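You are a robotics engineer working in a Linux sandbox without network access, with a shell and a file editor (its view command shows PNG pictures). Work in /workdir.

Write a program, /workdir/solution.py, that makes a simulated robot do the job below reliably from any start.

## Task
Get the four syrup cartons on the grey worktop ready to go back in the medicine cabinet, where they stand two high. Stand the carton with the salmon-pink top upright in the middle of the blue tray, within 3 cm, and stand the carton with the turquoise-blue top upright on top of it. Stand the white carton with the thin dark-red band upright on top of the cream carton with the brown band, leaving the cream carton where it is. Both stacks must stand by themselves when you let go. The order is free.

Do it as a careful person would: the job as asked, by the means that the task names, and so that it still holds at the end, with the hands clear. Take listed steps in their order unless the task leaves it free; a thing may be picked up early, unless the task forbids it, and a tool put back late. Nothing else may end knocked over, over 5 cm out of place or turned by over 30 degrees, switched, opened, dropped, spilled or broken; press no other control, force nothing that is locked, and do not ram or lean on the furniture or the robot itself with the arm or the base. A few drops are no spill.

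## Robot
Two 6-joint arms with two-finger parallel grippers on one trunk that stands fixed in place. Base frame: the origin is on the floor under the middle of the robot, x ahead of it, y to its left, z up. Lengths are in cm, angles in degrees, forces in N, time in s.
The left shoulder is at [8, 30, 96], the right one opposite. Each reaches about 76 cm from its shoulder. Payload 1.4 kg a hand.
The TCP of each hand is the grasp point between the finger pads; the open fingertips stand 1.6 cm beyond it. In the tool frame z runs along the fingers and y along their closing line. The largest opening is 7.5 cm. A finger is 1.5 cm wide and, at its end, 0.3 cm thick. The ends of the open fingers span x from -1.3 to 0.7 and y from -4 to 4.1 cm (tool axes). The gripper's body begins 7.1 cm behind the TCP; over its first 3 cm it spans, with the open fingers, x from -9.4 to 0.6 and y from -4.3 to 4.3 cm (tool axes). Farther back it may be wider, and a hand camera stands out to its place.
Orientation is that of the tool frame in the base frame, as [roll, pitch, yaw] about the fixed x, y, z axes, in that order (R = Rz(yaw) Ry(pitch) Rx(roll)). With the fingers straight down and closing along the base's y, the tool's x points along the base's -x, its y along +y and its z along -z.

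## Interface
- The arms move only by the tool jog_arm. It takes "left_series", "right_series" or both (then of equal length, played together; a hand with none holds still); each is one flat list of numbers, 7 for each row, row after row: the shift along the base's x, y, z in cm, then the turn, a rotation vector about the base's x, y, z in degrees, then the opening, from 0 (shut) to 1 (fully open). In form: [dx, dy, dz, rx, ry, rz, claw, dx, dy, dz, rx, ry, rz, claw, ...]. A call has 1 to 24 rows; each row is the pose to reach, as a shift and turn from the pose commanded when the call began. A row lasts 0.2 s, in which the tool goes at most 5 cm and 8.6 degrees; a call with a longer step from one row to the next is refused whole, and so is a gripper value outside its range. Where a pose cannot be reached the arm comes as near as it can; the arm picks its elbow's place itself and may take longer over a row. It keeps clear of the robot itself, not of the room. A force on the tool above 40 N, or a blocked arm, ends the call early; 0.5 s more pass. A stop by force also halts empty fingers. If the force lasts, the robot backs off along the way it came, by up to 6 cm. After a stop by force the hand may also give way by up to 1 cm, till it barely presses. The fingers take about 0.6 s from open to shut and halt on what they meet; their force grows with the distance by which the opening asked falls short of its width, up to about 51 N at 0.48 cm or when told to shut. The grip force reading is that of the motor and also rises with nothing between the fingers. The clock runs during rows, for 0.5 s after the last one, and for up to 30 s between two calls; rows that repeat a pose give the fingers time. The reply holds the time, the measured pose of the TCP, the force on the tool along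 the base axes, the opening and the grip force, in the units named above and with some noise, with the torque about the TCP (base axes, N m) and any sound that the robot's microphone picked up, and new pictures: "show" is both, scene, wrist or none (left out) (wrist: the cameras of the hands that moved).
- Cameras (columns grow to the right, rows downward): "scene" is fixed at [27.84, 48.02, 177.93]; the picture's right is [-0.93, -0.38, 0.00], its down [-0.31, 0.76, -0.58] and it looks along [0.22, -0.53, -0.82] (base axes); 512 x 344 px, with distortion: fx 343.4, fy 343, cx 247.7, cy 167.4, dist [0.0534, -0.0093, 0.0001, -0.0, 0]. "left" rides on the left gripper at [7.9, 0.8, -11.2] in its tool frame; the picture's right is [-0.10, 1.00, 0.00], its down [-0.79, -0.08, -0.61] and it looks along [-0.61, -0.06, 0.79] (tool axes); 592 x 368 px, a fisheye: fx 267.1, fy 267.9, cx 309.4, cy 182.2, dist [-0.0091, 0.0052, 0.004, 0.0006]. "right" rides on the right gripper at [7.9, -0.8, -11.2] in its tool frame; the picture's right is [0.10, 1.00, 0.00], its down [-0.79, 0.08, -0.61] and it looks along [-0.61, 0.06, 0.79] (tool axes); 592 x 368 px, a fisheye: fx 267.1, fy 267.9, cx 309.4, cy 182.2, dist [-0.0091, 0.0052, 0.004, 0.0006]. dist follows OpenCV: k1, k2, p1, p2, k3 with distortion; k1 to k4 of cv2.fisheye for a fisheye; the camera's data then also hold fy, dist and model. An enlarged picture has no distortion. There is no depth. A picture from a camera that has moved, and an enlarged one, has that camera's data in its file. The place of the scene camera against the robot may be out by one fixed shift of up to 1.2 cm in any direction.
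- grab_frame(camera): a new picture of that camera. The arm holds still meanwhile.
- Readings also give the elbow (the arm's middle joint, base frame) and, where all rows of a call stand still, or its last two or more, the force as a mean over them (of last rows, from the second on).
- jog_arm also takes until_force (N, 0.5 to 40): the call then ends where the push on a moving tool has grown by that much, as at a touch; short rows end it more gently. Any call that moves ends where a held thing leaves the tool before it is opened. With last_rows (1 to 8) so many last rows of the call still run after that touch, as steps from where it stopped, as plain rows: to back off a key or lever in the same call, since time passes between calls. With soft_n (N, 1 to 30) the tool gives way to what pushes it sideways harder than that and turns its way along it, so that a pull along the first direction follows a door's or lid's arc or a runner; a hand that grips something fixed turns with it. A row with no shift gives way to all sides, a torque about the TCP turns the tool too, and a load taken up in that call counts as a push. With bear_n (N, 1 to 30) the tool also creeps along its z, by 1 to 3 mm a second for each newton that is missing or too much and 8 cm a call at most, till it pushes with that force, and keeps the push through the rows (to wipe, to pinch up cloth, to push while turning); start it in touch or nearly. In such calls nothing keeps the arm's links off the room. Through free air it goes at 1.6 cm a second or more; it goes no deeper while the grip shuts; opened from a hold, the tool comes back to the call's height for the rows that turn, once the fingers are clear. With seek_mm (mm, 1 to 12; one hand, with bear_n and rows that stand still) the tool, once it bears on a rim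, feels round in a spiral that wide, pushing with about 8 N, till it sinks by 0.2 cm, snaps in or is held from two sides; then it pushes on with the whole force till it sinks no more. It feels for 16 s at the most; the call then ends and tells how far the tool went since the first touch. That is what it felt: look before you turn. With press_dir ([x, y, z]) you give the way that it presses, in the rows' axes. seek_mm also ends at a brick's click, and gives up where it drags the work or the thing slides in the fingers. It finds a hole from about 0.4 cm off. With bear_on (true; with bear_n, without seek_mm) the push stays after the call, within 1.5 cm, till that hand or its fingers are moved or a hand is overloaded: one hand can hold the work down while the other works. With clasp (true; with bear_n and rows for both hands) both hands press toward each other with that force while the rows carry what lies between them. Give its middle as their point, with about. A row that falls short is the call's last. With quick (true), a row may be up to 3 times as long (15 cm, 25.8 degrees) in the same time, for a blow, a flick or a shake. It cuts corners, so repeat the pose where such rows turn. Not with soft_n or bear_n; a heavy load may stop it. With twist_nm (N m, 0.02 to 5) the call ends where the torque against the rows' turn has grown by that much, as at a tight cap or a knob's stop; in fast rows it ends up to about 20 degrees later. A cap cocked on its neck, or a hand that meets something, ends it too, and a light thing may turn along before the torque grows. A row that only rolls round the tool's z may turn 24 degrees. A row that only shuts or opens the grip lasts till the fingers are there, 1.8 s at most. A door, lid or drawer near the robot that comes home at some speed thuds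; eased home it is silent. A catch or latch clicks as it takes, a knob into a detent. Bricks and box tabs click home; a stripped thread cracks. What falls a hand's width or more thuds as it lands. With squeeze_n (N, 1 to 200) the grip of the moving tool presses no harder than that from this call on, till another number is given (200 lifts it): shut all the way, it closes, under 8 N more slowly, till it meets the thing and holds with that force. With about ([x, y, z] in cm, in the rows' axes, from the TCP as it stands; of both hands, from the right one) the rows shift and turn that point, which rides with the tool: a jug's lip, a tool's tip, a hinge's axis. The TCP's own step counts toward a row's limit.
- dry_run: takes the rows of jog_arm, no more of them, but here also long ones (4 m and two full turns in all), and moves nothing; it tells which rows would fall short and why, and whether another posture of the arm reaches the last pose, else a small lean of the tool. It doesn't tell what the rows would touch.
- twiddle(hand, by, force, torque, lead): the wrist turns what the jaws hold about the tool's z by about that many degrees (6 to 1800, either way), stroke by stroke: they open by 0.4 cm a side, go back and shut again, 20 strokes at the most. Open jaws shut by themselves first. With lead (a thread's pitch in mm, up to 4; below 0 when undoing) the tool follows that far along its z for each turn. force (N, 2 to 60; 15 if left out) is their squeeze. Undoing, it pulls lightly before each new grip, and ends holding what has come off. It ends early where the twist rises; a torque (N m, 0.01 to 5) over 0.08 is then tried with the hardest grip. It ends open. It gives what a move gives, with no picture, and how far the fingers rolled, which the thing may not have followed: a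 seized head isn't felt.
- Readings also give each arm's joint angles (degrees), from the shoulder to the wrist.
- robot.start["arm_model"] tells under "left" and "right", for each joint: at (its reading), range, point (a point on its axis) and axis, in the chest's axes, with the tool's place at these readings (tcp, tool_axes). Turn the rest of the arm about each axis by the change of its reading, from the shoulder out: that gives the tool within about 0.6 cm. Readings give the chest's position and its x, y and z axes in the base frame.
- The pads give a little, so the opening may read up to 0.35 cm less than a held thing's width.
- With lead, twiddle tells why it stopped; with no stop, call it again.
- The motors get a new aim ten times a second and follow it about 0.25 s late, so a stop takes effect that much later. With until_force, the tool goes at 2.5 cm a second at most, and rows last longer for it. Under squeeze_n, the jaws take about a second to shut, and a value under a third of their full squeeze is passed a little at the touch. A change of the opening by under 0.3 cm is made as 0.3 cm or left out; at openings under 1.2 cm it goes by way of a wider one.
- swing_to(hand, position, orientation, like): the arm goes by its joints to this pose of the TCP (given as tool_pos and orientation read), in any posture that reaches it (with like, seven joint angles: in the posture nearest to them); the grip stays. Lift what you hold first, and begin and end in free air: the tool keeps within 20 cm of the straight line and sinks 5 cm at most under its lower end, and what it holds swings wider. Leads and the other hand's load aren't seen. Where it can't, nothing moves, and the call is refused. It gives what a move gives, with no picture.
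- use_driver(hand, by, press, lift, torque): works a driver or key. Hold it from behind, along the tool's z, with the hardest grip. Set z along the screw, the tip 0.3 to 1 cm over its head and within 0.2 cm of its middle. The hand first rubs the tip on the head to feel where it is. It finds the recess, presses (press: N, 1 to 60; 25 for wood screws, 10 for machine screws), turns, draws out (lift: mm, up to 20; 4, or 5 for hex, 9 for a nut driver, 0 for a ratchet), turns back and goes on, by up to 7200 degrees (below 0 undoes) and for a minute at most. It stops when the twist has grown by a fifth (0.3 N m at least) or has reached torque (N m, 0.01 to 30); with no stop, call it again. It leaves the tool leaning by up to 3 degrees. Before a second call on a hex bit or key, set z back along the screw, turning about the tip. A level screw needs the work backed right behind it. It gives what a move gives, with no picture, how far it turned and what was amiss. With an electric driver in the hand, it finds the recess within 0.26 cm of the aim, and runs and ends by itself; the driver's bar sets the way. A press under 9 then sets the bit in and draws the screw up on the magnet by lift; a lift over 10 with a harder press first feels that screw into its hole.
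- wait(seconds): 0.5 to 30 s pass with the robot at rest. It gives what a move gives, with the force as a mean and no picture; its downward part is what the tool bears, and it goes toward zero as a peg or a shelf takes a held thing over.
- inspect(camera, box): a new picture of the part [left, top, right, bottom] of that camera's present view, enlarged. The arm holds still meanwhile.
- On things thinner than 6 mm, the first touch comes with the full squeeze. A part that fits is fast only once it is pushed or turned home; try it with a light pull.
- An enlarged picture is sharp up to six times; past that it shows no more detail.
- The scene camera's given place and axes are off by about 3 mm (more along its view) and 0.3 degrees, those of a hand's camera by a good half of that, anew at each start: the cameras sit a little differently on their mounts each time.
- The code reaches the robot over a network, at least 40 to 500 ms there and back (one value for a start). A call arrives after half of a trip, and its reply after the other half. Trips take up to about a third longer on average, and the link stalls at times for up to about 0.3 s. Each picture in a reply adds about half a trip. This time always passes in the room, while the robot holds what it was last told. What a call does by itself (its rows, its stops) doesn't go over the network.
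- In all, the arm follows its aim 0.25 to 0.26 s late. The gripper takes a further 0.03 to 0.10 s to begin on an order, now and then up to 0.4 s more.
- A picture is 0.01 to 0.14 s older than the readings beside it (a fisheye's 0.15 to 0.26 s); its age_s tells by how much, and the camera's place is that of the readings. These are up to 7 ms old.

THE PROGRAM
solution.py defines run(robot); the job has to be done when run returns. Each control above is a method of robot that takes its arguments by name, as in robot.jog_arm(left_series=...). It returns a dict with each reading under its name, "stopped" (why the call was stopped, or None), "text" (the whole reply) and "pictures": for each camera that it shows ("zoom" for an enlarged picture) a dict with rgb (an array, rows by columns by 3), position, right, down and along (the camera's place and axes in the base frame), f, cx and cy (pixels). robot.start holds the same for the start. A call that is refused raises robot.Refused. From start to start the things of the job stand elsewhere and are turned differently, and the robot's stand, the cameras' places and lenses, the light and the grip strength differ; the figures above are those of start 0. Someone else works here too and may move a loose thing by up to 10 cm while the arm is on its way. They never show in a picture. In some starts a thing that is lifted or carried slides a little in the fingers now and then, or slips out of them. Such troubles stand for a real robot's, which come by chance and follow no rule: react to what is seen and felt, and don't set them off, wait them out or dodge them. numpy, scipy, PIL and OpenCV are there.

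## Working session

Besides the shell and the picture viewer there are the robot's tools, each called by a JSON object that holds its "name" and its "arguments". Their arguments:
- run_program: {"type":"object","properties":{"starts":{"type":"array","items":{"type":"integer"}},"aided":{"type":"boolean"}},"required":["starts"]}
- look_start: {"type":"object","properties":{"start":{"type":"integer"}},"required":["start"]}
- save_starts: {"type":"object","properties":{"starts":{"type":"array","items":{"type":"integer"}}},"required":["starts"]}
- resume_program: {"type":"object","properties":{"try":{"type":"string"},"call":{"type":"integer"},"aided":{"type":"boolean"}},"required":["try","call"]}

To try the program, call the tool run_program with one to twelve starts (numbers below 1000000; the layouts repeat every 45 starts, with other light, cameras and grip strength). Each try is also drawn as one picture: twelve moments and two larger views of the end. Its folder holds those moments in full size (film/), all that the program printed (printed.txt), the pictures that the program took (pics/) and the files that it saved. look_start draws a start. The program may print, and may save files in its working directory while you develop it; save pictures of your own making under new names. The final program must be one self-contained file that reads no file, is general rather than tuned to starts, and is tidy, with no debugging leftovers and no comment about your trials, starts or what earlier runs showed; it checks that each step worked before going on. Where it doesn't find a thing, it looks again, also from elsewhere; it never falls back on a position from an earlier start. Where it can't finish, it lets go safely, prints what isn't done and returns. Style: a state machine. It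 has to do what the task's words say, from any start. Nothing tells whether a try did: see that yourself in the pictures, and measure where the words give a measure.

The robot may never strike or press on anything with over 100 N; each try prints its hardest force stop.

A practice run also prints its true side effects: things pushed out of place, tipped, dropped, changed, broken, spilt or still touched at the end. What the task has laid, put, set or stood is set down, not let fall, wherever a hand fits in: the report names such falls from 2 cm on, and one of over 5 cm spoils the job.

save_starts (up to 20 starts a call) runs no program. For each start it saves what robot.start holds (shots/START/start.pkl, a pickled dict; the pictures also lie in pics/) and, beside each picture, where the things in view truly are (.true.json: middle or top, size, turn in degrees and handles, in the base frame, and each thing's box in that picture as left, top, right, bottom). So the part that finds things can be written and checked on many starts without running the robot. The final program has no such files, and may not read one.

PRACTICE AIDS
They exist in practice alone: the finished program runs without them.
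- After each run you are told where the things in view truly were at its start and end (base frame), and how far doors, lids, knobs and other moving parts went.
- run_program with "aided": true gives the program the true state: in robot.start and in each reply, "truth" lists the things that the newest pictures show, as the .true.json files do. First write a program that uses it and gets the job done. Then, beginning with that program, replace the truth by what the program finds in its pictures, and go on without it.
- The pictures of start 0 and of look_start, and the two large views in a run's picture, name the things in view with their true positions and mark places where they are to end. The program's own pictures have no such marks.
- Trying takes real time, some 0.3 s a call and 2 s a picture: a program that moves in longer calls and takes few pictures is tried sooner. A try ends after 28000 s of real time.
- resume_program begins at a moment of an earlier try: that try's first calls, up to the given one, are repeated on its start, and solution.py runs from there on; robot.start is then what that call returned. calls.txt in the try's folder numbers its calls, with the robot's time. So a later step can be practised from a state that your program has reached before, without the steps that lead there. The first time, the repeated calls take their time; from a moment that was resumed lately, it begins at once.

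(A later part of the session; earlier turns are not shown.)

```bash
cd /workdir; ls; ls dev src; wc -l src/*.py solution.py; cat dev/digest.py; cat dev/brief.sh; cat dev/build.py
```

```text
dev
pics
runs
shots
solution.py
src
start0
view
dev:
aspect.pkl
atlas.jpg
atlas.pkl
atlas.webp
atlas1.py
atlas2.pkl
atlas2.py
atlas3.py
atlas4.py
atlas5.pkl
atlas5.py
atlas6.pkl
atlas6.py
atlas7.py
atlas8.pkl
atlas8.py
atlas9.pkl
atlas9.py
brief.sh
build.py
carve.py
collect.py
common.py
digest.py
errfit.py
exp2.py
exp3.py
faces7.pkl
hand.pkl
handerr.py
handerr2.py
hooks.py
hull.pkl
lag.py
lib0.py
plot.py
replay.py
rp.py
scene_err.pkl
sol.py
src_v1
src_v2
t35.py
t_aspect.py
t_deficit.py
t_dim.py
t_fail.py
t_find.py
t_find2.py
t_find3.py
t_hand.py
t_kin.py
t_lie.py
t_lie2.py
t_lie3.py
t_lie4.py
t_park.py
t_pick.py
t_plan.py
t_rank.py
t_rank2.py
t_rank3.py
t_route.py
t_search.py
t_slides.py
t_tint.py
t_top.py
t_tray.py
t_tray2.py
t_traycal.py
views.pkl
views5.pkl
x_pivot.py

src:
a_head.py
b_arm.py
c_vision.py
d_belief.py
e_plan.py
f_rig.py
g_job.py
vision0.py
   127 src/a_head.py
   105 src/b_arm.py
   299 src/c_vision.py
   115 src/d_belief.py
   358 src/e_plan.py
   263 src/f_rig.py
   245 src/g_job.py
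   114 src/vision0.py
  1766 solution.py
  3392 total
import pickle,sys,glob,re,numpy as np
np.set_printoptions(precision=1,suppress=True,floatmode='fixed')
N={'vitamin C syrup carton':'pink','multivitamin carton':'turquoise','allergy syrup carton':'white','cough syrup carton':'cream','blue stock tray':'tray'}
for path in sorted(sum((glob.glob(f'/workdir/runs/{a}*') for a in sys.argv[1:]),[])):
    LOG=pickle.load(open(path+'/log.pkl','rb'))[0]; txt=open(path+'/log.txt').read().split('\n')
    state={}; cur=('start','')
    for l in txt:
        if l.startswith('=='): cur=tuple((l.split()+[''])[1:3])
        m=re.match(r'\s+#(\d+)',l)
        if m: state[int(m[1])]=cur
    last={}; ev=[]; busy={}
    for i,(n,k,r) in enumerate(LOG):
        st=state.get(i,('start',''))
        if st[0] in('grasp','carry','set_down','release'): busy[st[1]]=i
        for t in r.get('truth',[]):
            if t['name'] not in N: continue
            nm=N[t['name']]; p=np.array(t.get('centre',t.get('top')))
            if nm=='tray': p[2]=0
            if nm in last and busy.get(nm,-1)<last[nm][1] and np.linalg.norm(p-last[nm][0])>0.25: ev.append(f"{nm[:4]}{p-last[nm][0]}#{last[nm][1]}-{i}{st[0][:4]}")
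            if t.get('tilt',0)>20 and (nm not in last or last[nm][2]<=20): ev.append(f'{nm} TILT{t["tilt"]}#{i}')
            last[nm]=(p,i,t.get('tilt',0))
    B={a:np.array(eval(b)) for a,b in re.findall(r"'(\w+)': array\((\[[^]]*\])",txt[-2])}
    d=lambda W,a,b: np.linalg.norm((W[a]-W[b])[:2]) if a in W and b in W else -1
    T={a:b[0] for a,b in last.items()}
    e=(B['pink']-B['tray']-T['pink']+T['tray'])[:2] if all(a in W for a in('pink','tray') for W in (B,T)) else ''
    sl=[float(re.search(r' sl(-?[\d.]+)',l)[1]) for l in txt if ' sl' in l and l.startswith('  #') and state[int(re.match(r'\s+#(\d+)',l)[1])][0]=='set_down']
    print(path.split('/')[-1].replace('_start',':'),f"n{len(LOG)} pk{d(T,'pink','tray'):.1f}({d(B,'pink','tray'):.1f}){e} tu{d(T,'turquoise','pink'):.1f} wh{d(T,'white','cream'):.1f} sl{min(sl+[99]):.1f}",' '.join(ev),'|'.join(l[8:40] for l in txt if l.startswith('TROUBLE')))
#!/bin/bash
# condensed log: brief.sh run [from-pattern] [to-pattern]
sed -e 's/innov\[[^]]*\] sd\[[^]]*\]//; s/ F\[[^]]*\]//; s/\[ \+/[/g; s/  */ /g' /workdir/runs/$1/log.txt | grep -v -e 'inspect' -e 'grab_frame' | cut -c1-${W:-170}
import sys,glob,base64,textwrap,os
def source():
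    s=''.join(open(f).read() for f in sorted(glob.glob('/workdir/src/[a-z]_*.py')))
    b=base64.b64encode(open('/workdir/dev/atlas.webp','rb').read()).decode()
    return s.replace('@@ATLAS@@','\n'.join(textwrap.wrap(b,116)))
if __name__=='__main__':
    s=source(); open('/workdir/dev/sol.py','w').write(s)
    if len(sys.argv)>1:
        for f in sys.argv[1:]:
            if f!='final': s+='\n\n'+open('/workdir/dev/'+f).read()
        open('/workdir/solution.py','w').write(s)
    print(s.count('\n'),'lines')
```

```bash
cd /workdir; cat src/g_job.py
```

```text
# ---------------------------------------------------------------- the state machine

MOST_SETBACKS = 14
MOST_GRASPS = 16
HOVER = 5.0


class Job:
    """Each state is a method that does one step, checks it, and returns the next state.

    clear_view -> survey (-> look_closer -> look_round) -> choose
    choose -> approach -> grasp -> choose -> carry -> set_down -> release -> choose
    choose -> verify -> report
    any failed check -> recover -> survey
    nothing left to try -> give_up (-> put_back -> carry ...) -> report
    """

    def __init__(self, robot):
        self.belief = Belief()
        self.arms = Arms(robot, self.belief)
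        self.eyes = Eyes(self.arms)
        self.move = self.origin = self.planned = self.worktop = None
        self.setbacks = self.grasps = 0

    def run(self):
        state = self.clear_view
        while state:
            try:
                state = state()
            except Trouble as trouble:
                print(f"Setback: {trouble}.")
                self.setbacks += 1
                state = self.recover if self.setbacks < MOST_SETBACKS + 4 else self.report

    # ------------------------------------------------------------ what the states share

    def holding(self):
        return self.move is not None and self.belief.load(self.move.side) is not None

    def gripping_pose(self):
        return self.belief.pose(self.move.name) @ self.move.grip

    def measured_grip(self):
        return np.linalg.inv(self.belief.pose(self.move.name)) @ self.belief.tool(self.move.side)

    def landing_pose(self):
        """The tool's pose at the planned target, kept in its place on the support as that is now seen."""
        target, support = self.move.target, self.move.support
        if support:
            target = frame(offset(self.planned[support], self.belief.pose(support))[:3]) @ target
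        return target @ self.measured_grip()

    def free_opening(self, tool):
        side = self.move.side
        return finger_opening(side, self.move.name, tool, obstacles(self.belief.world(), side))

    def headroom(self):
        """How far the working hand and its load are from the things; an empty one, also from a carton's height."""
        name, side, world = self.move.name, self.move.side, self.belief.world()
        hand = arm_spheres(side, self.belief.tool(side), self.arms.opening(side))
        if not self.holding():
            return gap(*hand, solids(world), WORKTOP + 2 * HALF[name][2])
        load = apply(world[name], lattice(HALF[name]))
        return min(gap(*hand, solids(world, name)), gap(load, 0, solids(world, name)))

    def look_at_work(self):
        """Review the carton that is being moved, and the one it goes on, with all three cameras."""
        names = [name for name in (self.move.name, self.move.support) if name in SIZES]
        return [self.eyes.look(self.move.side), self.eyes.look("scene", *names),
                self.eyes.look(OTHER[self.move.side], *names)]

    def forget_gone(self, *reviews):
        """Forget the things that a picture misses and none shows in place, and name them."""
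        gone = [name for name in HALF if any(review.get(name) is False for review in reviews)
                and not any(review.get(name) for review in reviews) and not self.belief.holder[name]]
        gone = [name for name in gone if name == "tray" or not self.eyes.look("scene", name).get(name)]
        for name in gone:
            self.belief.forget(name)
        return gone

    def check_places(self, *reviews):
        if gone := self.forget_gone(*reviews):
            raise Trouble(f"no longer in place: {', '.join(gone)}")

    # ------------------------------------------------------------ finding the things

    def clear_view(self):
        for side in SIDES:
            x, y, z = self.belief.read[side][:3, 3]
            self.arms.follow(side, [frame([x, y, max(z, 102)]) @ tool_axes(84, 0), PARKED[side]])
        return self.survey

    def survey(self):
        for camera in ("scene", *SIDES):
            view = self.eyes.grab(camera)
            self.forget_gone(self.eyes.review(view))
            self.eyes.search(view, STANDING)
        return self.look_closer if self.belief.missing() else self.choose

    def look_closer(self):
        self.arms.park(*SIDES)
        for postures in (STANDING, LYING):
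            if self.eyes.search(self.eyes.grab("scene"), postures):
                return self.choose
        for corner in product(*np.linspace(*FIELD, 5)[1::2].T):
            tile = np.r_[corner, WORKTOP + 5] + lattice(np.r_[(FIELD[1] - FIELD[0]) / 4, 5], 2)
            if self.eyes.search(self.eyes.zoom("scene", tile), [*STANDING, *LYING]):
                return self.choose
        return self.look_round

    def look_round(self):
        for side in SIDES:
            for lookout in [] if self.belief.load(side) else LOOKOUTS[side]:
                self.arms.travel(side, lookout)
                view = self.eyes.grab(side)
                self.eyes.review(view)
                if self.eyes.search(view, [*STANDING, *LYING]):
                    return self.choose
            self.arms.park(side)
        print(f"Not found: {', '.join(self.belief.missing())}.")
        return self.put_back if self.holding() else self.give_up

    # ------------------------------------------------------------ moving the cartons

    def choose(self):
        world = self.planned = self.belief.world()
        if self.setbacks >= MOST_SETBACKS or self.grasps > MOST_GRASPS:
            return self.give_up
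        if self.belief.missing():
            return self.survey
        if self.holding():
            self.move.grip = self.measured_grip()
        elif len(finished(world)) == len(GOALS):
            return self.verify
        if self.worktop is None:
            self.worktop = known_worktop(world)
        planner = Planner(self.worktop, {side: self.belief.lacking(side) for side in SIDES})
        moves = planner.plan(world, self.move if self.holding() else None)
        if not moves:
            print("There is no way to go on.")
            return self.give_up
        self.move = moves[0]
        self.arms.park(OTHER[self.move.side])
        return self.carry if self.holding() else self.approach

    def approach(self):
        name, side = self.move.name, self.move.side
        depth = highest(self.belief.pose(name), HALF[name]) - self.gripping_pose()[2, 3]
        self.arms.travel(side, lifted(side, self.gripping_pose(), depth + HOVER))
        self.check_places(*self.look_at_work(), self.eyes.overview())
        self.arms.set_fingers(side, self.free_opening(self.gripping_pose()))
        self.arms.settle(side, self.gripping_pose(), depth + 2, depth + 3.5, 0.5)
        self.check_places(self.eyes.look(side))
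        self.arms.settle(side, self.gripping_pose(), depth + 1, depth + 3.5, 0.3)
        height = self.belief.tool(side)[2, 3] - self.gripping_pose()[2, 3]
        self.arms.follow(side, lifted(side, self.gripping_pose(), np.linspace(height, 0, 5)[1:]), 1.2)
        return self.grasp

    def grasp(self):
        name, side = self.move.name, self.move.side
        self.check_places(self.eyes.look(side))
        self.arms.settle(side, self.gripping_pose(), -0.5, 0.2, 0.5)
        self.grasps += 1
        self.arms.set_fingers(side, 0)
        if not self.arms.grips(side, name):
            raise Trouble(f"the fingers didn't close on the {name} carton")
        self.origin = gripped(self.belief.pose(name), self.belief.tool(side))
        self.belief.put(name, self.origin, IN_HAND, side)
        self.arms.rise(side, 3.5)
        self.eyes.look(side)
        return self.choose

    def carry(self):
        name, side = self.move.name, self.move.side
        self.arms.travel(side, lifted(side, self.landing_pose(), HOVER))
        self.belief.loosen(self.belief.part[name], IN_HAND)
        self.check_places(*self.look_at_work(), self.eyes.overview())
        return self.set_down

    def set_down(self):
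        name, side = self.move.name, self.move.side
        self.arms.settle(side, self.landing_pose(), HOVER - 2, HOVER + 1, 0.5)
        self.arms.touch_down(side, self.landing_pose())
        self.belief.loosen(self.belief.part[name], IN_HAND / 2)
        self.check_places(*self.look_at_work(), self.eyes.overview())
        if not would_stand(self.belief.world(), name, self.move.support):
            raise Trouble(f"the {name} carton didn't touch down where it should")
        return self.release

    def release(self):
        name, side = self.move.name, self.move.side
        world = self.belief.world()
        self.arms.set_fingers(side, self.free_opening(self.belief.tool(side)))
        rest = rested(world[name], name, surface(world, support_of(world, world[name])))
        self.belief.put(name, rest, RESTING * 0.7)
        self.eyes.look(side)
        self.arms.rise(side, 7)
        self.check_places(*self.look_at_work())
        if self.move.support and name not in finished(self.belief.world()):
            raise Trouble(f"the {name} carton doesn't stand where it should")
        return self.choose

    def verify(self):
        self.arms.park(*SIDES)
        reviews = [self.eyes.look(camera, name, GOALS[name])
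                   for camera in ("scene", *SIDES) for name in ("turquoise", "white")]
        self.check_places(*reviews, self.eyes.overview())
        if len(finished(self.belief.world())) < len(GOALS):
            raise Trouble("a carton is out of place")
        return self.report

    # ------------------------------------------------------------ when something goes wrong

    def recover(self):
        if self.move:
            name, side = self.move.name, self.move.side
            if self.holding() and not self.arms.grips(side, name):
                self.belief.forget(name)
            if self.arms.claw[side] == 0 and not self.holding():
                self.arms.set_fingers(side, max(2 * HALF[name][0], self.arms.opening(side)) + 1.2)
            if self.headroom() < 2:
                self.arms.rise(side, HOVER)
        return self.survey

    def put_back(self):
        self.move.target, self.move.support = self.origin, None
        return self.carry

    def give_up(self):
        self.setbacks = max(self.setbacks, MOST_SETBACKS)
        if self.holding():
            return self.put_back
        self.arms.park(*SIDES)
        return self.report

    def report(self):
        world = {name: pose for name, pose in self.belief.world().items() if not self.belief.holder[name]}
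        undone = [f"{name} on {support}" for name, support in GOALS.items() if name not in finished(world)]
        print(f"Not done: {', '.join(undone)}." if undone else "Both stacks stand.")


def run(robot):
    Job(robot).run()
```

```bash
cd /workdir; cat src/a_head.py src/b_arm.py src/d_belief.py; cat dev/hooks.py
```

```text
"""Stack four syrup cartons two high: pink in the tray with turquoise on it, white on cream.

The cartons are found by matching their print, the tray by its outline. One Kalman filter holds
their poses together with the errors of the scene camera and of the arms' readings. A planner picks
the hand, grip and order of work, and a state machine carries out and checks each step.

Lengths are in cm, angles in degrees; poses are 4 x 4 matrices in the base frame.
"""
import base64
from dataclasses import dataclass
from itertools import product

import cv2
import numpy as np
from scipy.linalg import block_diag
from scipy.optimize import least_squares
from scipy.spatial.transform import Rotation

WORKTOP = 87.0
SIZES = {"pink": (4.4, 11.4), "turquoise": (4.5, 11.0), "white": (4.6, 10.7), "cream": (4.7, 10.7)}
HALF = {name: np.array([w, w, h]) / 2 for name, (w, h) in SIZES.items()}
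HALF["tray"] = np.array([15.0, 9.5, 2.5])
TRAY_FLOOR = 0.4
GOALS = {"pink": "tray", "turquoise": "pink", "white": "cream"}
SIDES = {"left": 1, "right": -1}
OTHER = {"left": "right", "right": "left"}
UP = np.array([0.0, 0.0, 1.0])


# ---------------------------------------------------------------- geometry

def unit(v):
    return v / (np.linalg.norm(v, axis=-1, keepdims=True) + 1e-12)


def turn(vector):
    """Rotation matrices of rotation vectors."""
    vector = np.asarray(vector, float)
    matrices = Rotation.from_rotvec(vector.reshape(-1, 3), degrees=True).as_matrix()
    return matrices.reshape(*vector.shape, 3)


def frame(position=(0, 0, 0), rotation=np.eye(3)):
    pose = np.zeros((*np.broadcast_shapes(np.shape(position)[:-1], rotation.shape[:-2]), 4, 4))
    pose[..., :3, :3], pose[..., :3, 3], pose[..., 3, 3] = rotation, position, 1
    return pose


def spin(axis, angle):
    """Poses turned about the x (0), y (1) or z (2) axis."""
    return frame(rotation=turn(np.multiply.outer(angle, np.eye(3)[axis])))


QUARTERS = spin(2, np.arange(0, 360, 90))


def apply(pose, points):
    """Points (n x 3, or any shape for a single pose) carried by poses."""
    if pose.ndim == 2:
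        return points @ pose[:3, :3].T + pose[:3, 3]
    return points @ pose[..., :3, :3].swapaxes(-1, -2) + pose[..., None, :3, 3]


def offset(start, end):
    """Shift and rotation vector, along the base axes, that lead from start to end."""
    rotation = end[..., :3, :3] @ start[..., :3, :3].swapaxes(-1, -2)
    vector = Rotation.from_matrix(rotation.reshape(-1, 3, 3)).as_rotvec(degrees=True)
    shift = end[..., :3, 3] - start[..., :3, 3]
    return np.concatenate([shift, vector.reshape(shift.shape)], -1)


def moved(pose, by):
    by = np.asarray(by, float)
    return frame(pose[..., :3, 3] + by[..., :3], turn(by[..., 3:]) @ pose[..., :3, :3])


def raised(pose, height):
    return frame(np.multiply.outer(height, UP)) @ pose


def tilt(pose):
    return np.degrees(np.arccos(np.clip(pose[..., 2, 2], -1, 1)))


def apart(a, b):
    """Horizontal distance of two poses."""
    return np.linalg.norm(a[..., :2, 3] - b[..., :2, 3], axis=-1)


def differ(a, b):
    """How far two poses are apart, counting a degree as 0.15 cm."""
    return np.linalg.norm(offset(a, b) * [1, 1, 1, 0.15, 0.15, 0.15], axis=-1)


def lowest(pose, half):
    """Height of a box's lowest corner."""
    return pose[..., 2, 3] - np.abs(pose[..., 2, :3]) @ half


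def highest(pose, half):
    return 2 * pose[..., 2, 3] - lowest(pose, half)


def lattice(half, count=3):
    """Evenly spaced points that fill a box, corners included."""
    return np.array(list(product(np.linspace(-1, 1, count), repeat=3))) * half


def box_distance(points, pose, half):
    beyond = np.abs((points - pose[:3, 3].astype(points.dtype)) @ pose[:3, :3].astype(points.dtype))
    beyond -= half.astype(points.dtype)
    outside = np.maximum(beyond, 0)
    deepest = np.maximum(np.maximum(beyond[..., 0], beyond[..., 1]), beyond[..., 2])
    return np.sqrt(np.einsum("...i,...i", outside, outside)) + np.minimum(deepest, 0)


def strokes(poses, step):
    """A path cut into calls of rows, each easing in and out; a degree counts as 0.6 cm."""
    legs = offset(poses[:-1], poses[1:])
    marks = np.cumsum(np.r_[0, np.linalg.norm(legs * [1, 1, 1, 0.6, 0.6, 0.6], axis=1) + 1e-6])
    rows = 1.5 * marks[-1] / step
    calls = int(np.ceil(rows / 22))
    rows = int(np.ceil(rows / calls))
    share = np.arange(calls)[:, None] + np.sin(np.arange(1, rows + 1) / rows * np.pi / 2) ** 2
    place = np.interp(share / calls * marks[-1], marks, np.arange(len(poses)))
    leg = np.minimum(place.astype(int), len(legs) - 1)
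    return moved(poses[leg], legs[leg] * (place - leg)[..., None])

# ---------------------------------------------------------------- the arms

UPPER_ARM, FOREARM, WRIST_LINK, ELBOW_STRAIGHT = 26.4, 25.224, 7.4, 13.76
TCP_FROM_WRIST = np.array([4.4, 0.0, 16.63])
JOINT_LIMITS = np.array([[-100, -80, 18.0, -84, -83, -112], [100, 115, 165, 84, 83, 112]])
OPENING = 7.5
LEAST_SLACK = 0.35


def arm_base(side):
    return np.array([6.0, 30.0 * SIDES[side], 96.0])


def nearest_side(point):
    return "left" if point[1] > 0 else "right"


def links(side, q):
    """Shoulder, elbow, forearm's end and wrist centre."""
    azimuth = np.radians(q[..., :1])
    out = np.concatenate([np.cos(azimuth), np.sin(azimuth), 0 * azimuth], -1)
    points = [arm_base(side) + 2 * out]
    leans = np.cumsum(q[..., 1:4], -1) - [0, ELBOW_STRAIGHT, 0]
    for length, lean in zip((UPPER_ARM, FOREARM, WRIST_LINK), np.moveaxis(np.radians(leans), -1, 0)):
        points.append(points[-1] + length * (out * np.sin(lean)[..., None] + UP * np.cos(lean)[..., None]))
    return np.stack(points, -2)


def forward(side, q):
    wrist = spin(2, q[..., 0]) @ spin(1, q[..., 1:4].sum(-1)) @ spin(0, -q[..., 4]) @ spin(2, q[..., 5])
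    return frame(links(side, q)[..., 3, :]) @ wrist @ frame(TCP_FROM_WRIST)


def inverse(side, pose):
    """Joint angles for tool poses, and the slack: by how many cm the arm could stretch further."""
    x, y, z = np.moveaxis(pose[..., :3, :3], -1, 0)
    wrist = pose[..., :3, 3] - pose[..., :3, :3] @ TCP_FROM_WRIST - arm_base(side)
    out = unit(wrist * [1, 1, 0])
    across = np.cross(UP, out)
    lean = np.arctan2((z * out).sum(-1), z[..., 2])
    reach = (wrist * out).sum(-1) - 2 - WRIST_LINK * np.sin(lean)
    height = wrist[..., 2] - WRIST_LINK * np.cos(lean)
    span = np.hypot(reach, height)
    bend = np.arccos(np.clip((span ** 2 - UPPER_ARM ** 2 - FOREARM ** 2) / (2 * UPPER_ARM * FOREARM), -1, 1))
    shoulder = np.arctan2(reach, height) - np.arctan2(FOREARM * np.sin(bend), UPPER_ARM + FOREARM * np.cos(bend))
    elbow = bend + np.radians(ELBOW_STRAIGHT)
    pitch = (lean - shoulder - elbow + np.pi) % (2 * np.pi) - np.pi
    swing = np.arcsin(np.clip((z * across).sum(-1), -1, 1))
    roll = np.arctan2((x * across).sum(-1), (y * across).sum(-1))
    q = np.stack([np.arctan2(out[..., 1], out[..., 0]), shoulder, elbow, pitch, swing, roll], -1)
    return np.degrees(q), UPPER_ARM + FOREARM - span


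def joint_room(q):
    """Degrees to the nearest stop; the stretched elbow's is left to the slack."""
    return np.minimum(np.delete(q - JOINT_LIMITS[0], 2, -1).min(-1), (JOINT_LIMITS[1] - q).min(-1))


def outward(side, tools):
    """The level direction from the arm's base to the wrist."""
    return unit((tools[..., :3, 3] - tools[..., :3, :3] @ TCP_FROM_WRIST - arm_base(side)) * [1, 1, 0])


def drawn_in(side, tools, slack):
    """The tool poses, drawn back as far as the arm's length demands: between the fingers, if that gains enough."""
    out, between = outward(side, tools), unit(np.cross(UP, tools[..., :3, 1]))
    gain = -(out * between).sum(-1, keepdims=True)
    back = np.where(np.abs(gain) > 0.65, np.sign(gain) * between, -out)
    for _ in range(6):
        tools = frame(1.2 * np.maximum(slack - inverse(side, tools)[1], 0)[..., None] * back) @ tools
    return tools


def lifted(side, tools, heights):
    """The tool poses raised, and drawn back so that a stretched arm gains slack as it rises."""
    slack = np.minimum(np.maximum(inverse(side, tools)[1], 0.1) + 0.12 * heights, 2)
    return drawn_in(side, raised(tools, heights), slack)


def tool_axes(pitch, yaw):
    """The tool at the origin with a level closing line, pointing to yaw and down by pitch."""
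    return spin(2, yaw) @ spin(1, 90 + np.asarray(pitch, float))


def hand_spheres(side, opening):
    """Fingers, body and camera stalk as spheres (x, y, z, radius) in the tool frame."""
    finger = [(0.3, 1.3, 0.3), (-0.5, 1.1, 0.3), (0.3, 0.2, 0.45), (-0.9, 0, 0.45), (0.3, -1.3, 0.75),
              (-1.5, -1.3, 0.75), (0.2, -3, 1.1), (-2.2, -3, 1.1), (-0.2, -5, 1.5), (-3, -5, 1.5),
              (-5.5, -5.6, 1.4), (-8, -6.2, 1.3)]
    lens = 0.85 * SIDES[side]
    return np.array([(x, s * (opening / 2 + r), z, r) for x, z, r in finger for s in (-1, 1)]
                    + [(x, y, -8.3, 1.8) for x in (-1.1, -4.4, -7.7) for y in (-2.6, 0, 2.6)]
                    + [(-4.4, 0, z, 3.2) for z in (-11.5, -14, -16.6, -19.5)] + [(-10, 0, -16.6, 3.8)]
                    + [(x, lens * x / 8.5, -12.2, 0.7) for x in np.arange(-0.5, 7.1, 1.25)]
                    + [(8.55, lens, -12.15, 1.5)])


def arm_spheres(side, pose, opening):
    """Centres and radii of spheres that cover the hand and the arm, for tool poses."""
    hand = hand_spheres(side, opening)
    shoulder, elbow, end, _ = np.moveaxis(links(side, inverse(side, pose)[0]), -2, 0)
    chain = [a + t * (b - a) for a, b in ((end, elbow), (elbow, shoulder)) for t in np.arange(5) / 5]
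    radii = np.r_[hand[:, 3], np.tile([4.5, 3.6, 3.6, 3.6, 4], 2)]
    return np.concatenate([apply(pose, hand[:, :3]), np.stack(chain, -2)], -2), radii


# ---------------------------------------------------------------- belief

SCENE_SIGMA = np.array([0.55, 0.55, 0.55, 0.2, 0.2, 0.2])
JOINT_SIGMA = np.array([1.0, 1.0, 2.0, 3.0, 3.0, 4.0])
WANDER_SIGMA = np.array([0.15, 0.15, 0.15, 0.35, 0.35, 0.35])
RESTING = np.array([1.0, 1.0, 0.03, 0.1, 0.1, 6.0])
IN_HAND = np.array([0.5, 0.4, 0.5, 2.5, 4.0, 2.5])
SLIDING = np.array([1.5, 0.2, 1.5, 2.0, 6.0, 2.0])


class Belief:
    """Kalman filter over the things' poses and the errors of the scene camera and of the arms.

    An arm's error is an offset of each joint, a shift of its base, and a small rest that wanders
    as it moves. A held carton's pose is kept in the frame of the tool.
    """

    def __init__(self):
        arm = np.r_[JOINT_SIGMA, [0.3] * 3, WANDER_SIGMA]
        sigmas = {"scene": SCENE_SIGMA, **dict.fromkeys(SIDES, arm), **dict.fromkeys(HALF, RESTING)}
        ends = np.cumsum([len(sigma) for sigma in sigmas.values()])
        self.part = {key: np.arange(end - len(sigma), end) for (key, sigma), end in zip(sigmas.items(), ends)}
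        self.state, self.spread = np.zeros(ends[-1]), np.diag(np.concatenate(list(sigmas.values())) ** 2)
        self.read, self.anchor, self.holder = {}, {}, {}

    def loosen(self, index, sigma, memory=1.0):
        self.state[index] *= memory
        self.spread[index] *= memory
        self.spread[:, index] *= memory
        self.spread[index, index] += np.square(sigma)

    def arm_read(self, side, pose):
        way = offset(self.read.get(side, pose), pose)
        memory = np.exp(-np.linalg.norm(way[:3]) / 25 - np.linalg.norm(way[3:]) / 60)
        fresh = np.sqrt(1 - memory ** 2)
        self.loosen(self.part[side][9:], fresh * WANDER_SIGMA, memory)
        self.loosen(self.part[side][:6], fresh * 0.1 * JOINT_SIGMA)
        if self.load(side):
            self.loosen(self.part[self.load(side)], fresh * 0.2 * IN_HAND)
        self.read[side] = pose

    def put(self, name, pose, sigma, holder=None):
        """Start afresh on a thing, at rest or in a hand."""
        self.anchor[name] = np.linalg.inv(self.tool(holder)) @ pose if holder else pose
        self.holder[name] = holder
        self.loosen(self.part[name], sigma, 0)

    def forget(self, name):
        self.anchor.pop(name, None)
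        self.holder.pop(name, None)

    def missing(self):
        return [name for name in HALF if name not in self.anchor]

    def load(self, side):
        return next((name for name, holder in self.holder.items() if holder == side), None)

    def tool(self, side, state=None, read=None):
        """Where the tool truly is when it is read at a pose."""
        error = (self.state if state is None else state)[..., self.part[side]]
        read = self.read[side] if read is None else read
        q = inverse(side, read)[0]
        pose = forward(side, q + error[..., :6]) @ np.linalg.inv(forward(side, q)) @ read
        return frame(error[..., 6:9]) @ pose @ moved(np.eye(4), error[..., 9:])

    def reading_for(self, side, poses):
        read = poses
        for _ in range(4):
            read = moved(read, offset(self.tool(side, read=read), poses))
        return read

    def lacking(self, side):
        """How much less slack the stretched arm has by its readings than by its true pose."""
        pose = drawn_in(side, frame(arm_base(side) + [80, 0, 10]) @ tool_axes(7, 0), 0.8)
        return inverse(side, pose)[1] - inverse(side, self.reading_for(side, pose))[1]

    def pose(self, name, state=None):
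        state = self.state if state is None else state
        pose = moved(self.anchor[name], state[..., self.part[name]])
        return self.tool(self.holder[name], state) @ pose if self.holder[name] else pose

    def world(self):
        return {name: self.pose(name) for name in self.anchor}

    def camera(self, view, state=None):
        state = self.state if state is None else state
        if view.camera == "scene":
            return moved(view.given, state[..., self.part["scene"]])
        return self.tool(view.camera, state) @ np.linalg.inv(self.read[view.camera]) @ view.given

    def expect(self, view, name):
        """Where a thing should appear in a view, how that depends on the state, and its covariance."""
        states = self.state + 1e-3 * np.eye(len(self.state) + 1, len(self.state), -1)
        cameras = self.camera(view, states)
        poses = cameras[0] @ np.linalg.inv(cameras) @ self.pose(name, states)
        jacobian = offset(poses[0], poses[1:]).T / 1e-3
        return poses[0], jacobian, jacobian @ self.spread @ jacobian.T

    def take(self, view, name, fit):
        """Take a measurement in, unless it is too far from what was expected."""
        expected, jacobian, spread = self.expect(view, name)
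        ray = expected[:3, 3] - view.eye
        floor = block_diag((0.05 + 0.0005 * np.linalg.norm(ray)) ** 2 * np.eye(3) + 0.006 ** 2 * np.outer(ray, ray),
                           0.5 ** 2 * np.eye(3))
        gain = np.linalg.solve(np.eye(6) + fit.information @ (floor + spread), fit.information)
        error = offset(expected, fit.pose)
        if error @ gain @ error > 40:
            return False
        cross = self.spread @ jacobian.T
        self.state += cross @ gain @ error
        self.spread -= cross @ gain @ cross.T
        self.spread = (self.spread + self.spread.T) / 2
        return True
# ======================= development hooks =======================
import builtins, pickle, time, traceback, functools, copy
np.set_printoptions(precision=2, suppress=True, linewidth=200, floatmode='fixed')
_f = open('log.txt', 'w'); _LOG = []; _TRUTH = {}; _FITS = []; _G = {}; _SNAP = []
_NAMES = {'vitamin C syrup carton': 'pink', 'multivitamin carton': 'turquoise', 'allergy syrup carton': 'white', 'cough syrup carton': 'cream', 'blue stock tray': 'tray'}
def say(*a): builtins.print(*a, file=_f, flush=True)
def print(*a): say('PRINT', *a); builtins.print(*a)
def _truth(r):
    for t in r.get('truth', []):
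        if t['name'] in _NAMES:
            n = _NAMES[t['name']]; old = _TRUTH.get(n); _TRUTH[n] = dict(t, call=len(_LOG) - 1)
class _Spy:
    def __init__(s, robot): s.r = robot; s.start = robot.start; s.Refused = robot.Refused; _truth(s.start); _LOG.append(('start', {}, s.start))
    def __getattr__(s, name):
        def call(**k):
            try: r = getattr(s.r, name)(**k)
            except s.r.Refused as e: say('REFUSED', name, e); raise
            _LOG.append((name, k, r)); _truth(r); n = len(_LOG) - 1
            if name == 'jog_arm':
                for h in SIDES:
                    if h + '_series' in k:
                        rows = np.reshape(k[h + '_series'], (-1, 7)); R = lambda r: frame(r[h + '_tool_pos'], Rotation.from_euler('xyz', r[h + '_orientation'], degrees=True).as_matrix())
                        old = _G['job'].belief.read[h]; e = offset(moved(old, rows[-1, :6]), R(r))
                        extra = [l for l in r['text'].split('\n') if l and 'joints allow' not in l and not l.startswith(('left_', 'right_', 't:', 'chest', 'truth'))]
                        say(f"  #{n} t{r['t']} {h[0]} {len(rows)}r d{rows[-1, :3]} -> {R(r)[:3, 3]} err{e[:3]} {np.linalg.norm(e[3:]):.1f}deg sl{inverse(h, R(r))[1]:.2f} F{np.array(r[h + '_ft_force'])} o{r[h + '_opening']} g{r[h + '_gripper_force']}", {a: b for a, b in k.items() if 'series' not in a and a != 'squeeze_n'} or '', r['stopped'] or '', ' / '.join(extra)[:300])
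            else: say(f'  #{n} {name}', k)
            return r
        return call
def _hook(owner, name, after):
    f = getattr(owner, name) if owner else globals()[name]
    @functools.wraps(f)
    def g(*a, **k):
        t0 = time.process_time(); r = f(*a, **k); _G['dt'] = time.process_time() - t0; after(r, *a, **k); return r
    setattr(owner, name, g) if owner else globals().__setitem__(name, g)
def _err(name):
    b = _G['job'].belief
    if name not in _TRUTH or name not in b.anchor: return ''
    t = _TRUTH[name]; p = np.array(t.get('centre', t.get('top'))); T = b.pose(name); e = T[:3, 3] - p
    return f" T{'' if t['call'] == len(_LOG) - 1 else '(old)'} err{e[:2] if name == 'tray' else e}" + (f" tilt={t['tilt']}" if t.get('tilt') else '')
def _after_refine(fit, view, name, *a): _G.setdefault('fits', []).append(fit); _FITS.append((len(_LOG) - 1, view.camera, name, view.pose.copy(), fit.pose, fit.quality, fit.area))
def _fits():
    return ' '.join(f'q{f.quality:.2f}/{f.area:.0f}' for f in _G.pop('fits', []))
_take = Belief.take
def _take2(s, view, name, fit):
    expected, _, spread = s.expect(view, name); r = _take(s, view, name, fit)
    _G['innov'] = f"innov{offset(expected, fit.pose)} sd{np.sqrt(np.diag(spread))[:3]}" + ('' if r else ' GATED'); return r
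Belief.take = _take2
_measure = Eyes.measure
def _measure2(rig, view, name):
    if not _SNAP or _SNAP[-1][0] != len(_LOG) - 1: _SNAP.append((len(_LOG) - 1, view.camera, copy.deepcopy(rig.belief.__dict__), {k: v for k, v in rig.arms.readings.items() if 'opening' in k}))
    return _measure(rig, view, name)
Eyes.measure = _measure2
def _after_measure(r, rig, view, name, *a):
    if r is None and not _G.get('fits'): return
    b = rig.belief; hand = ''
    if b.holder.get(name): T = np.linalg.inv(b.pose(name)) @ b.tool(b.holder[name]); hand = f' grip{T[:3, 3]} p{np.degrees(np.arcsin(-T[2, 2])):.1f} tilt{tilt(b.pose(name)):.1f} low{lowest(b.pose(name), HALF[name]):.2f}'
    say(f"     {view.camera} {name} {r} {_fits()} {_G.pop('innov', '')}{hand}{_err(name)}")
def _show(m):
    return f"{m.name[:2]} {m.side[0]} c{m.cost:.0f} p{np.degrees(np.arcsin(-m.grip[2, 2])):.0f} s{np.hypot(*m.grip[:2, 3]):.1f} b{HALF[m.name][2] - m.grip[2, 3]:.1f} l{tilt(m.target):.0f} {m.support}{m.target[:2, 3]}"
_hook(None, 'refine', _after_refine)
_hook(Eyes, 'measure', _after_measure)
_hook(Eyes, 'identify', lambda r, rig, cam, name, pose, *a: say(f"     identify {cam} {name} at{pose[:3, 3]} tilt{tilt(pose):.0f} {r} {_fits()} {_G.pop('innov', '')}{_err(name)}"))
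_hook(None, 'fit_tray', lambda f, *a: _G.__setitem__('tray', f and f'q{f.quality:.2f} {f.pose[:2, 3]}'))
_hook(Eyes, 'measure_tray', lambda r, rig, view: say(f"     tray {view.camera} {r} {_G.pop('tray', '')} {_G.pop('innov', '')}{_err('tray')}"))
_hook(Planner, 'plan', lambda ms, p, *a, **k: say('  PLAN', ms if not ms else ' | '.join(map(_show, ms)), f"{_G['dt']:.1f}s", np.array(list(p.lacking.values()))))
_hook(None, 'route', lambda r, *a: say(f"  route clear {r[1]:.1f} top {r[0][:, 2, 3].max():.0f} {_G['dt']:.1f}s"))
_init = Trouble.__init__
Trouble.__init__ = lambda s, *a: (say('TROUBLE', *a), _init(s, *a))[1]
def _state(name):
    f = getattr(Job, name)
    @functools.wraps(f)
    def g(s): say('==', name, s.move.name if s.move else ''); return f(s)
    setattr(Job, name, g)
for _n in ('clear_view survey choose approach grasp carry set_down release verify recover give_up look_round look_closer put_back report').split():
    if hasattr(Job, _n): _state(_n)
def _main(job): job.run()
def run(robot):
    spy = _Spy(robot); t0 = time.process_time()
    if len(robot.start.get('pictures', {})) < 3 or robot.start.get('t', 1) > 0:
        spy.start = dict(robot.wait(seconds=0.5)); spy.start['pictures'] = {c: robot.grab_frame(camera=c)['pictures'][c] for c in ('scene', 'left', 'right')}
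        Job.clear_view = lambda s: s.survey
    job = _G['job'] = Job(spy)
    try: _main(job)
    except Exception: say(traceback.format_exc()); builtins.print(traceback.format_exc()[-600:])
    finally:
        say('END cpu', round(time.process_time() - t0), 'calls', len(_LOG), {n: T[:3, 3] for n, T in job.belief.world().items()})
        for e in _LOG:
            for p in e[2].get('pictures', {}).values(): p['jpg'] = cv2.imencode('.jpg', p.pop('rgb'), [cv2.IMWRITE_JPEG_QUALITY, 95])[1]
        pickle.dump((_LOG, _FITS, _SNAP), open('log.pkl', 'wb'))
```

```bash
cd /workdir; cat src/f_rig.py; cd dev; python build.py hooks.py
```

```text
# ---------------------------------------------------------------- moving and looking

SQUEEZE = 20
PARKED = {side: frame([27, 30 * sign, 112]) @ tool_axes(32, -28 * sign) for side, sign in SIDES.items()}
LOOKOUTS = {side: frame([35, 22 * sign, 118]) @ tool_axes([62, 80], -20 * sign) for side, sign in SIDES.items()}
STANDING, LYING = np.eye(4)[None], spin(1, 90) @ QUARTERS


class Trouble(Exception):
    """A step didn't go as planned."""


class Arms:
    """The robot's arms; all that they report is passed on to the belief."""

    def __init__(self, robot, belief):
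        self.robot, self.belief = robot, belief
        self.claw = dict.fromkeys(SIDES, 1.0)
        self.readings = {}
        self.note(robot.start)

    def note(self, reply):
        self.readings.update(reply)
        for side in SIDES:
            axes = Rotation.from_euler("xyz", self.readings[f"{side}_orientation"], degrees=True).as_matrix()
            self.belief.arm_read(side, frame(self.readings[f"{side}_tool_pos"], axes))
        return reply

    def opening(self, side):
        return self.readings[f"{side}_opening"]

    def grips(self, side, name):
        return self.claw[side] == 0 and abs(self.opening(side) - 2 * HALF[name][0]) < 0.7

    def jog(self, side, rows, **options):
        series = np.c_[rows, np.full(len(rows), self.claw[side])].ravel().tolist()
        try:
            stopped = self.note(self.robot.jog_arm(**{f"{side}_series": series}, **options))["stopped"]
        except self.robot.Refused as refusal:
            raise Trouble(f"the {side} arm refused a move: {refusal}") from refusal
        if stopped:
            raise Trouble(f"the {side} arm stopped: {stopped}")
        name = self.belief.load(side)
        if name and self.claw[side] == 0 and not self.grips(side, name):
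            raise Trouble(f"the {name} carton has slipped out")

    def set_fingers(self, side, opening):
        self.claw[side] = min(opening / OPENING, 1.0)
        self.jog(side, np.zeros((4, 6)), squeeze_n=SQUEEZE)
        if opening and self.opening(side) < opening - 0.6:
            self.jog(side, np.zeros((4, 6)))
        if self.opening(side) < opening - 0.6:
            raise Trouble(f"the {side} fingers didn't open")

    def follow(self, side, poses, step=3.5):
        """Lead the tool through the poses. Rows count from its reading, so its sag carries over."""
        path = drawn_in(side, self.belief.reading_for(side, np.asarray(poses)), LEAST_SLACK)
        for stroke in strokes(np.concatenate([self.belief.read[side][None], path]), step):
            rows = offset(self.belief.read[side], stroke)
            self.jog(side, np.vstack([rows, rows[-1], rows[-1]]))

    def settle(self, side, pose, low, high, within):
        """Take up what the soft joints leave of a move: get onto the way down to a pose, between two heights."""
        for _ in range(3):
            tool = self.belief.tool(side)
            aim = lifted(side, pose, np.clip(tool[2, 3] - pose[2, 3], low, high))
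            if differ(tool, aim) > within:
                self.follow(side, [aim], 1.0)

    def rise(self, side, height):
        start, risen = self.belief.tool(side), 0
        for _ in range(3):
            self.follow(side, lifted(side, start, np.linspace(max(risen, 0), height, 5)[1:]), 1.5)
            risen = self.belief.tool(side)[2, 3] - start[2, 3]
            if risen > 0.55 * height:
                return
        raise Trouble(f"the {side} arm didn't rise")

    def travel(self, side, end):
        """Take the tool, with what it holds, over everything to a pose."""
        for _ in range(3):
            world, start, name = self.belief.world(), self.belief.tool(side), self.belief.load(side)
            load = apply(np.linalg.inv(start) @ world[name], lattice(HALF[name])) if name else []
            wary = not name or self.belief.missing()
            path, clear = route(side, start, end, obstacles(world, side, name), self.opening(side), load, wary)
            if clear < -0.3:
                raise Trouble(f"the {side} arm has no free way")
            self.follow(side, path)
            if differ(self.belief.tool(side), end) < 4:
                return
        raise Trouble(f"the {side} arm didn't arrive")

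    def park(self, *sides):
        """Take those of the hands that are empty out of the way."""
        for side in sides:
            if not self.belief.load(side) and differ(self.belief.tool(side), PARKED[side]) > 6:
                self.travel(side, PARKED[side])

    def steered(self, side, row):
        """A row changed so that a nearly stretched arm neither locks nor bends, which would make it sag."""
        read = self.belief.read[side]
        now, then = inverse(side, np.array([read, moved(read, row)]))[1]
        wanted = np.clip(then, min(now, LEAST_SLACK), now if now < 2 else np.inf)
        return row + np.r_[(then - wanted) * outward(side, read), 0, 0, 0]

    def touch_down(self, side, landing):
        """Lower the tool toward a pose in short steps, until it sinks no more because its load is borne."""
        idle = 0
        for _ in range(30):
            tool = self.belief.tool(side)
            height = tool[2, 3] - landing[2, 3]
            if idle > np.clip(0.7 + 1.5 * height, 0.7, 3.5) or height < -1:
                return
            step = np.clip(height / 3, 0.5, 1)
            row = np.array([0, 0, -step, 0, 0, 0])
            if height > (1 if idle else 0.2):
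                aim = self.belief.reading_for(side, lifted(side, landing, max(height - step, 0)))
                row += np.clip(0.7 * offset(self.belief.read[side], aim), -2, 2) * [1, 1, 0, 1, 1, 1]
                row = self.steered(side, row)
            self.jog(side, np.array([row / 2, row, row]))
            idle = idle + step if tool[2, 3] - self.belief.tool(side)[2, 3] < step / 3 else 0


class Eyes:
    """The robot's cameras; what they show of the things is passed on to the belief."""

    def __init__(self, arms):
        self.arms, self.robot, self.belief = arms, arms.robot, arms.belief
        self.lenses = {camera: View(camera, picture) for camera, picture in self.robot.start["pictures"].items()}
        self.mounts = {side: np.linalg.inv(self.belief.read[side]) @ self.lenses[side].given for side in SIDES}

    def aimed(self, view):
        view.pose = self.belief.camera(view)
        return view

    def lens(self, camera):
        """A camera's full view from where it is now, to tell what it would show."""
        if camera in SIDES:
            self.lenses[camera].given = self.belief.read[camera] @ self.mounts[camera]
        return self.aimed(self.lenses[camera])

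    def grab(self, camera):
        reply = self.arms.note(self.robot.grab_frame(camera=camera))
        return self.aimed(View(camera, reply["pictures"][camera]))

    def zoom(self, camera, points):
        """An enlarged picture that holds the points, as far as the camera sees them."""
        lens = self.lens(camera)
        size, spots = np.array(lens.image.shape[1::-1]), lens.pixels(points)
        low, high = np.clip([spots.min(0), spots.max(0)], 0, size)
        extent = size * np.clip(((high - low) / size).max() + 0.06, 1 / 6, 1)
        if extent[0] > 0.7 * size[0]:
            return self.grab(camera)
        corner = np.clip((low + high - extent) / 2, 0, size - extent)
        box = np.r_[corner, corner + extent].astype(int).tolist()
        reply = self.arms.note(self.robot.inspect(camera=camera, box=box))
        return self.aimed(View(camera, reply["pictures"]["zoom"]))

    def outline(self, names):
        return np.concatenate([apply(self.belief.pose(name), lattice(HALF[name])) for name in names])

    def hide(self, view, spared, depth=np.inf):
        """Mask in a view the arms and the things, but for the spared ones, that are nearer than depth."""
        arms = [arm_spheres(side, self.belief.tool(side), self.arms.opening(side)) for side in SIDES]
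        world = {name: pose for name, pose in self.belief.world().items() if name not in spared}
        self.aimed(view).cover(arms, solids(world), depth)

    def shown(self, view, name):
        """The area of a carton that a view should show."""
        pose = self.belief.pose(name)
        self.hide(view, [name], view.distance(pose[:3, 3]))
        return likeness(view, name, pose[None])[1][0]

    def measure(self, view, name):
        """Fit a carton where it is expected: True if it is there, False if not, None if that can't be told."""
        area, held = self.shown(view, name), self.belief.holder[name]
        if area < 8:
            return None
        expected, jacobian, spread = self.belief.expect(view, name)
        spread += np.diag([0.1, 0.1, 0.1, 1, 1, 1]) ** 2
        fit = refine(view, name, expected, expected, 2 * spread)
        if fit.quality < (0.6 if held else 0.45):
            if held:
                slides = jacobian[:, self.belief.part[name]] * SLIDING
                spread += slides @ slides.T
            start = sift(view, name, scatter(expected[None], 2 * spread, 1500), spread / 8)
            fit = max(fit, refine(view, name, start, expected, 2 * spread), key=lambda fit: fit.quality * fit.area)
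        if fit.quality < 0.28 or fit.area < 4:
            return False if area > 14 else None
        if self.belief.take(view, name, fit):
            return True
        if held and fit.quality > 0.45:
            self.belief.loosen(self.belief.part[name], SLIDING)
            return self.belief.take(view, name, fit)
        return False

    def measure_tray(self, view):
        self.hide(view, ["tray"])
        fit = fit_tray(view, self.belief.world().get("tray"))
        if fit is None or fit.quality < 0.7:
            return None
        if "tray" in self.belief.missing():
            self.belief.put("tray", fit.pose, RESTING)
        return self.belief.take(view, "tray", fit)

    def review(self, view):
        """Measure all known cartons in a view, the largest first."""
        names = [name for name in SIZES if name not in self.belief.missing()]
        return {name: self.measure(view, name) for name in sorted(names, key=lambda name: -self.shown(view, name))}

    def look(self, camera, *names):
        """Review a picture: of the named cartons, enlarged, unless they are hidden; else a full one."""
        if not names:
            return self.review(self.grab(camera))
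        if max(self.shown(self.lens(camera), name) for name in names) < 8:
            return {}
        return self.review(self.zoom(camera, self.outline(names)))

    def overview(self):
        view = self.grab("scene") if self.belief.missing() else self.zoom("scene", self.outline(HALF))
        return {**self.review(view), "tray": self.measure_tray(view)}

    def identify(self, camera, name, pose):
        """Look closely at a place where a carton may be, and take it into the belief if it is there."""
        view = self.zoom(camera, apply(pose, lattice(HALF[name] + 1)))
        self.hide(view, [name], view.distance(pose[:3, 3]))
        spread = np.diag([0.6, 0.6, 0.3, 0.5, 0.5, 8]) ** 2
        postures = (pose @ spin(0, [0, 180] if lies(pose) else [0])[:, None] @ QUARTERS).reshape(-1, 1, 4, 4)
        starts = [sift(view, name, scatter(posture, spread, 300), spread / 8) for posture in postures]
        fit = max((refine(view, name, start, start, spread) for start in starts), key=lambda fit: fit.area)
        if fit.quality < 0.45 or fit.area < 12:
            return False
        world = self.belief.world()
        rest = rested(fit.pose, name, surface(world, support_of(world, fit.pose)))
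        self.belief.put(name, rest, RESTING * [2, 2, 1, 1, 1, 1])
        if not self.belief.take(view, name, fit):
            self.belief.forget(name)
        return name not in self.belief.missing()

    def find(self, view, name, postures):
        """Search a view for a carton that rests on the worktop or in the tray, or stands on another carton."""
        self.hide(view, HALF)
        world = {other: pose for other, pose in self.belief.world().items() if not self.belief.holder[other]}
        poses = np.concatenate([proposals(view, name, rested(posture, name, WORKTOP)) for posture in postures])
        poses = poses[gap(poses[:, None, :3, 3] * [1, 1, 0] + UP * (WORKTOP + 3), 0, solids(world), 0) > 1.2]
        tops = [frame([*world[other][:2, 3], surface(world, other) + HALF[name][2]]) @ spin(2, np.arange(0, 360, 6))
                for other in SIZES if other in world]
        return any(self.identify(view.camera, name, pose)
                   for pose in candidates(view, name, np.concatenate([poses, *tops])))

    def search(self, view, postures):
        """Search a view for all that is missing; True if nothing is missing any more."""
        whole = view.camera == "scene" or self.belief.missing() == ["tray"]
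        if whole and "tray" in self.belief.missing():
            self.measure_tray(view)
        for name in SIZES:
            if name in self.belief.missing():
                self.find(view, name, postures)
        if whole and "tray" in self.belief.missing():
            self.measure_tray(view)
        return not self.belief.missing()
1766 lines
```

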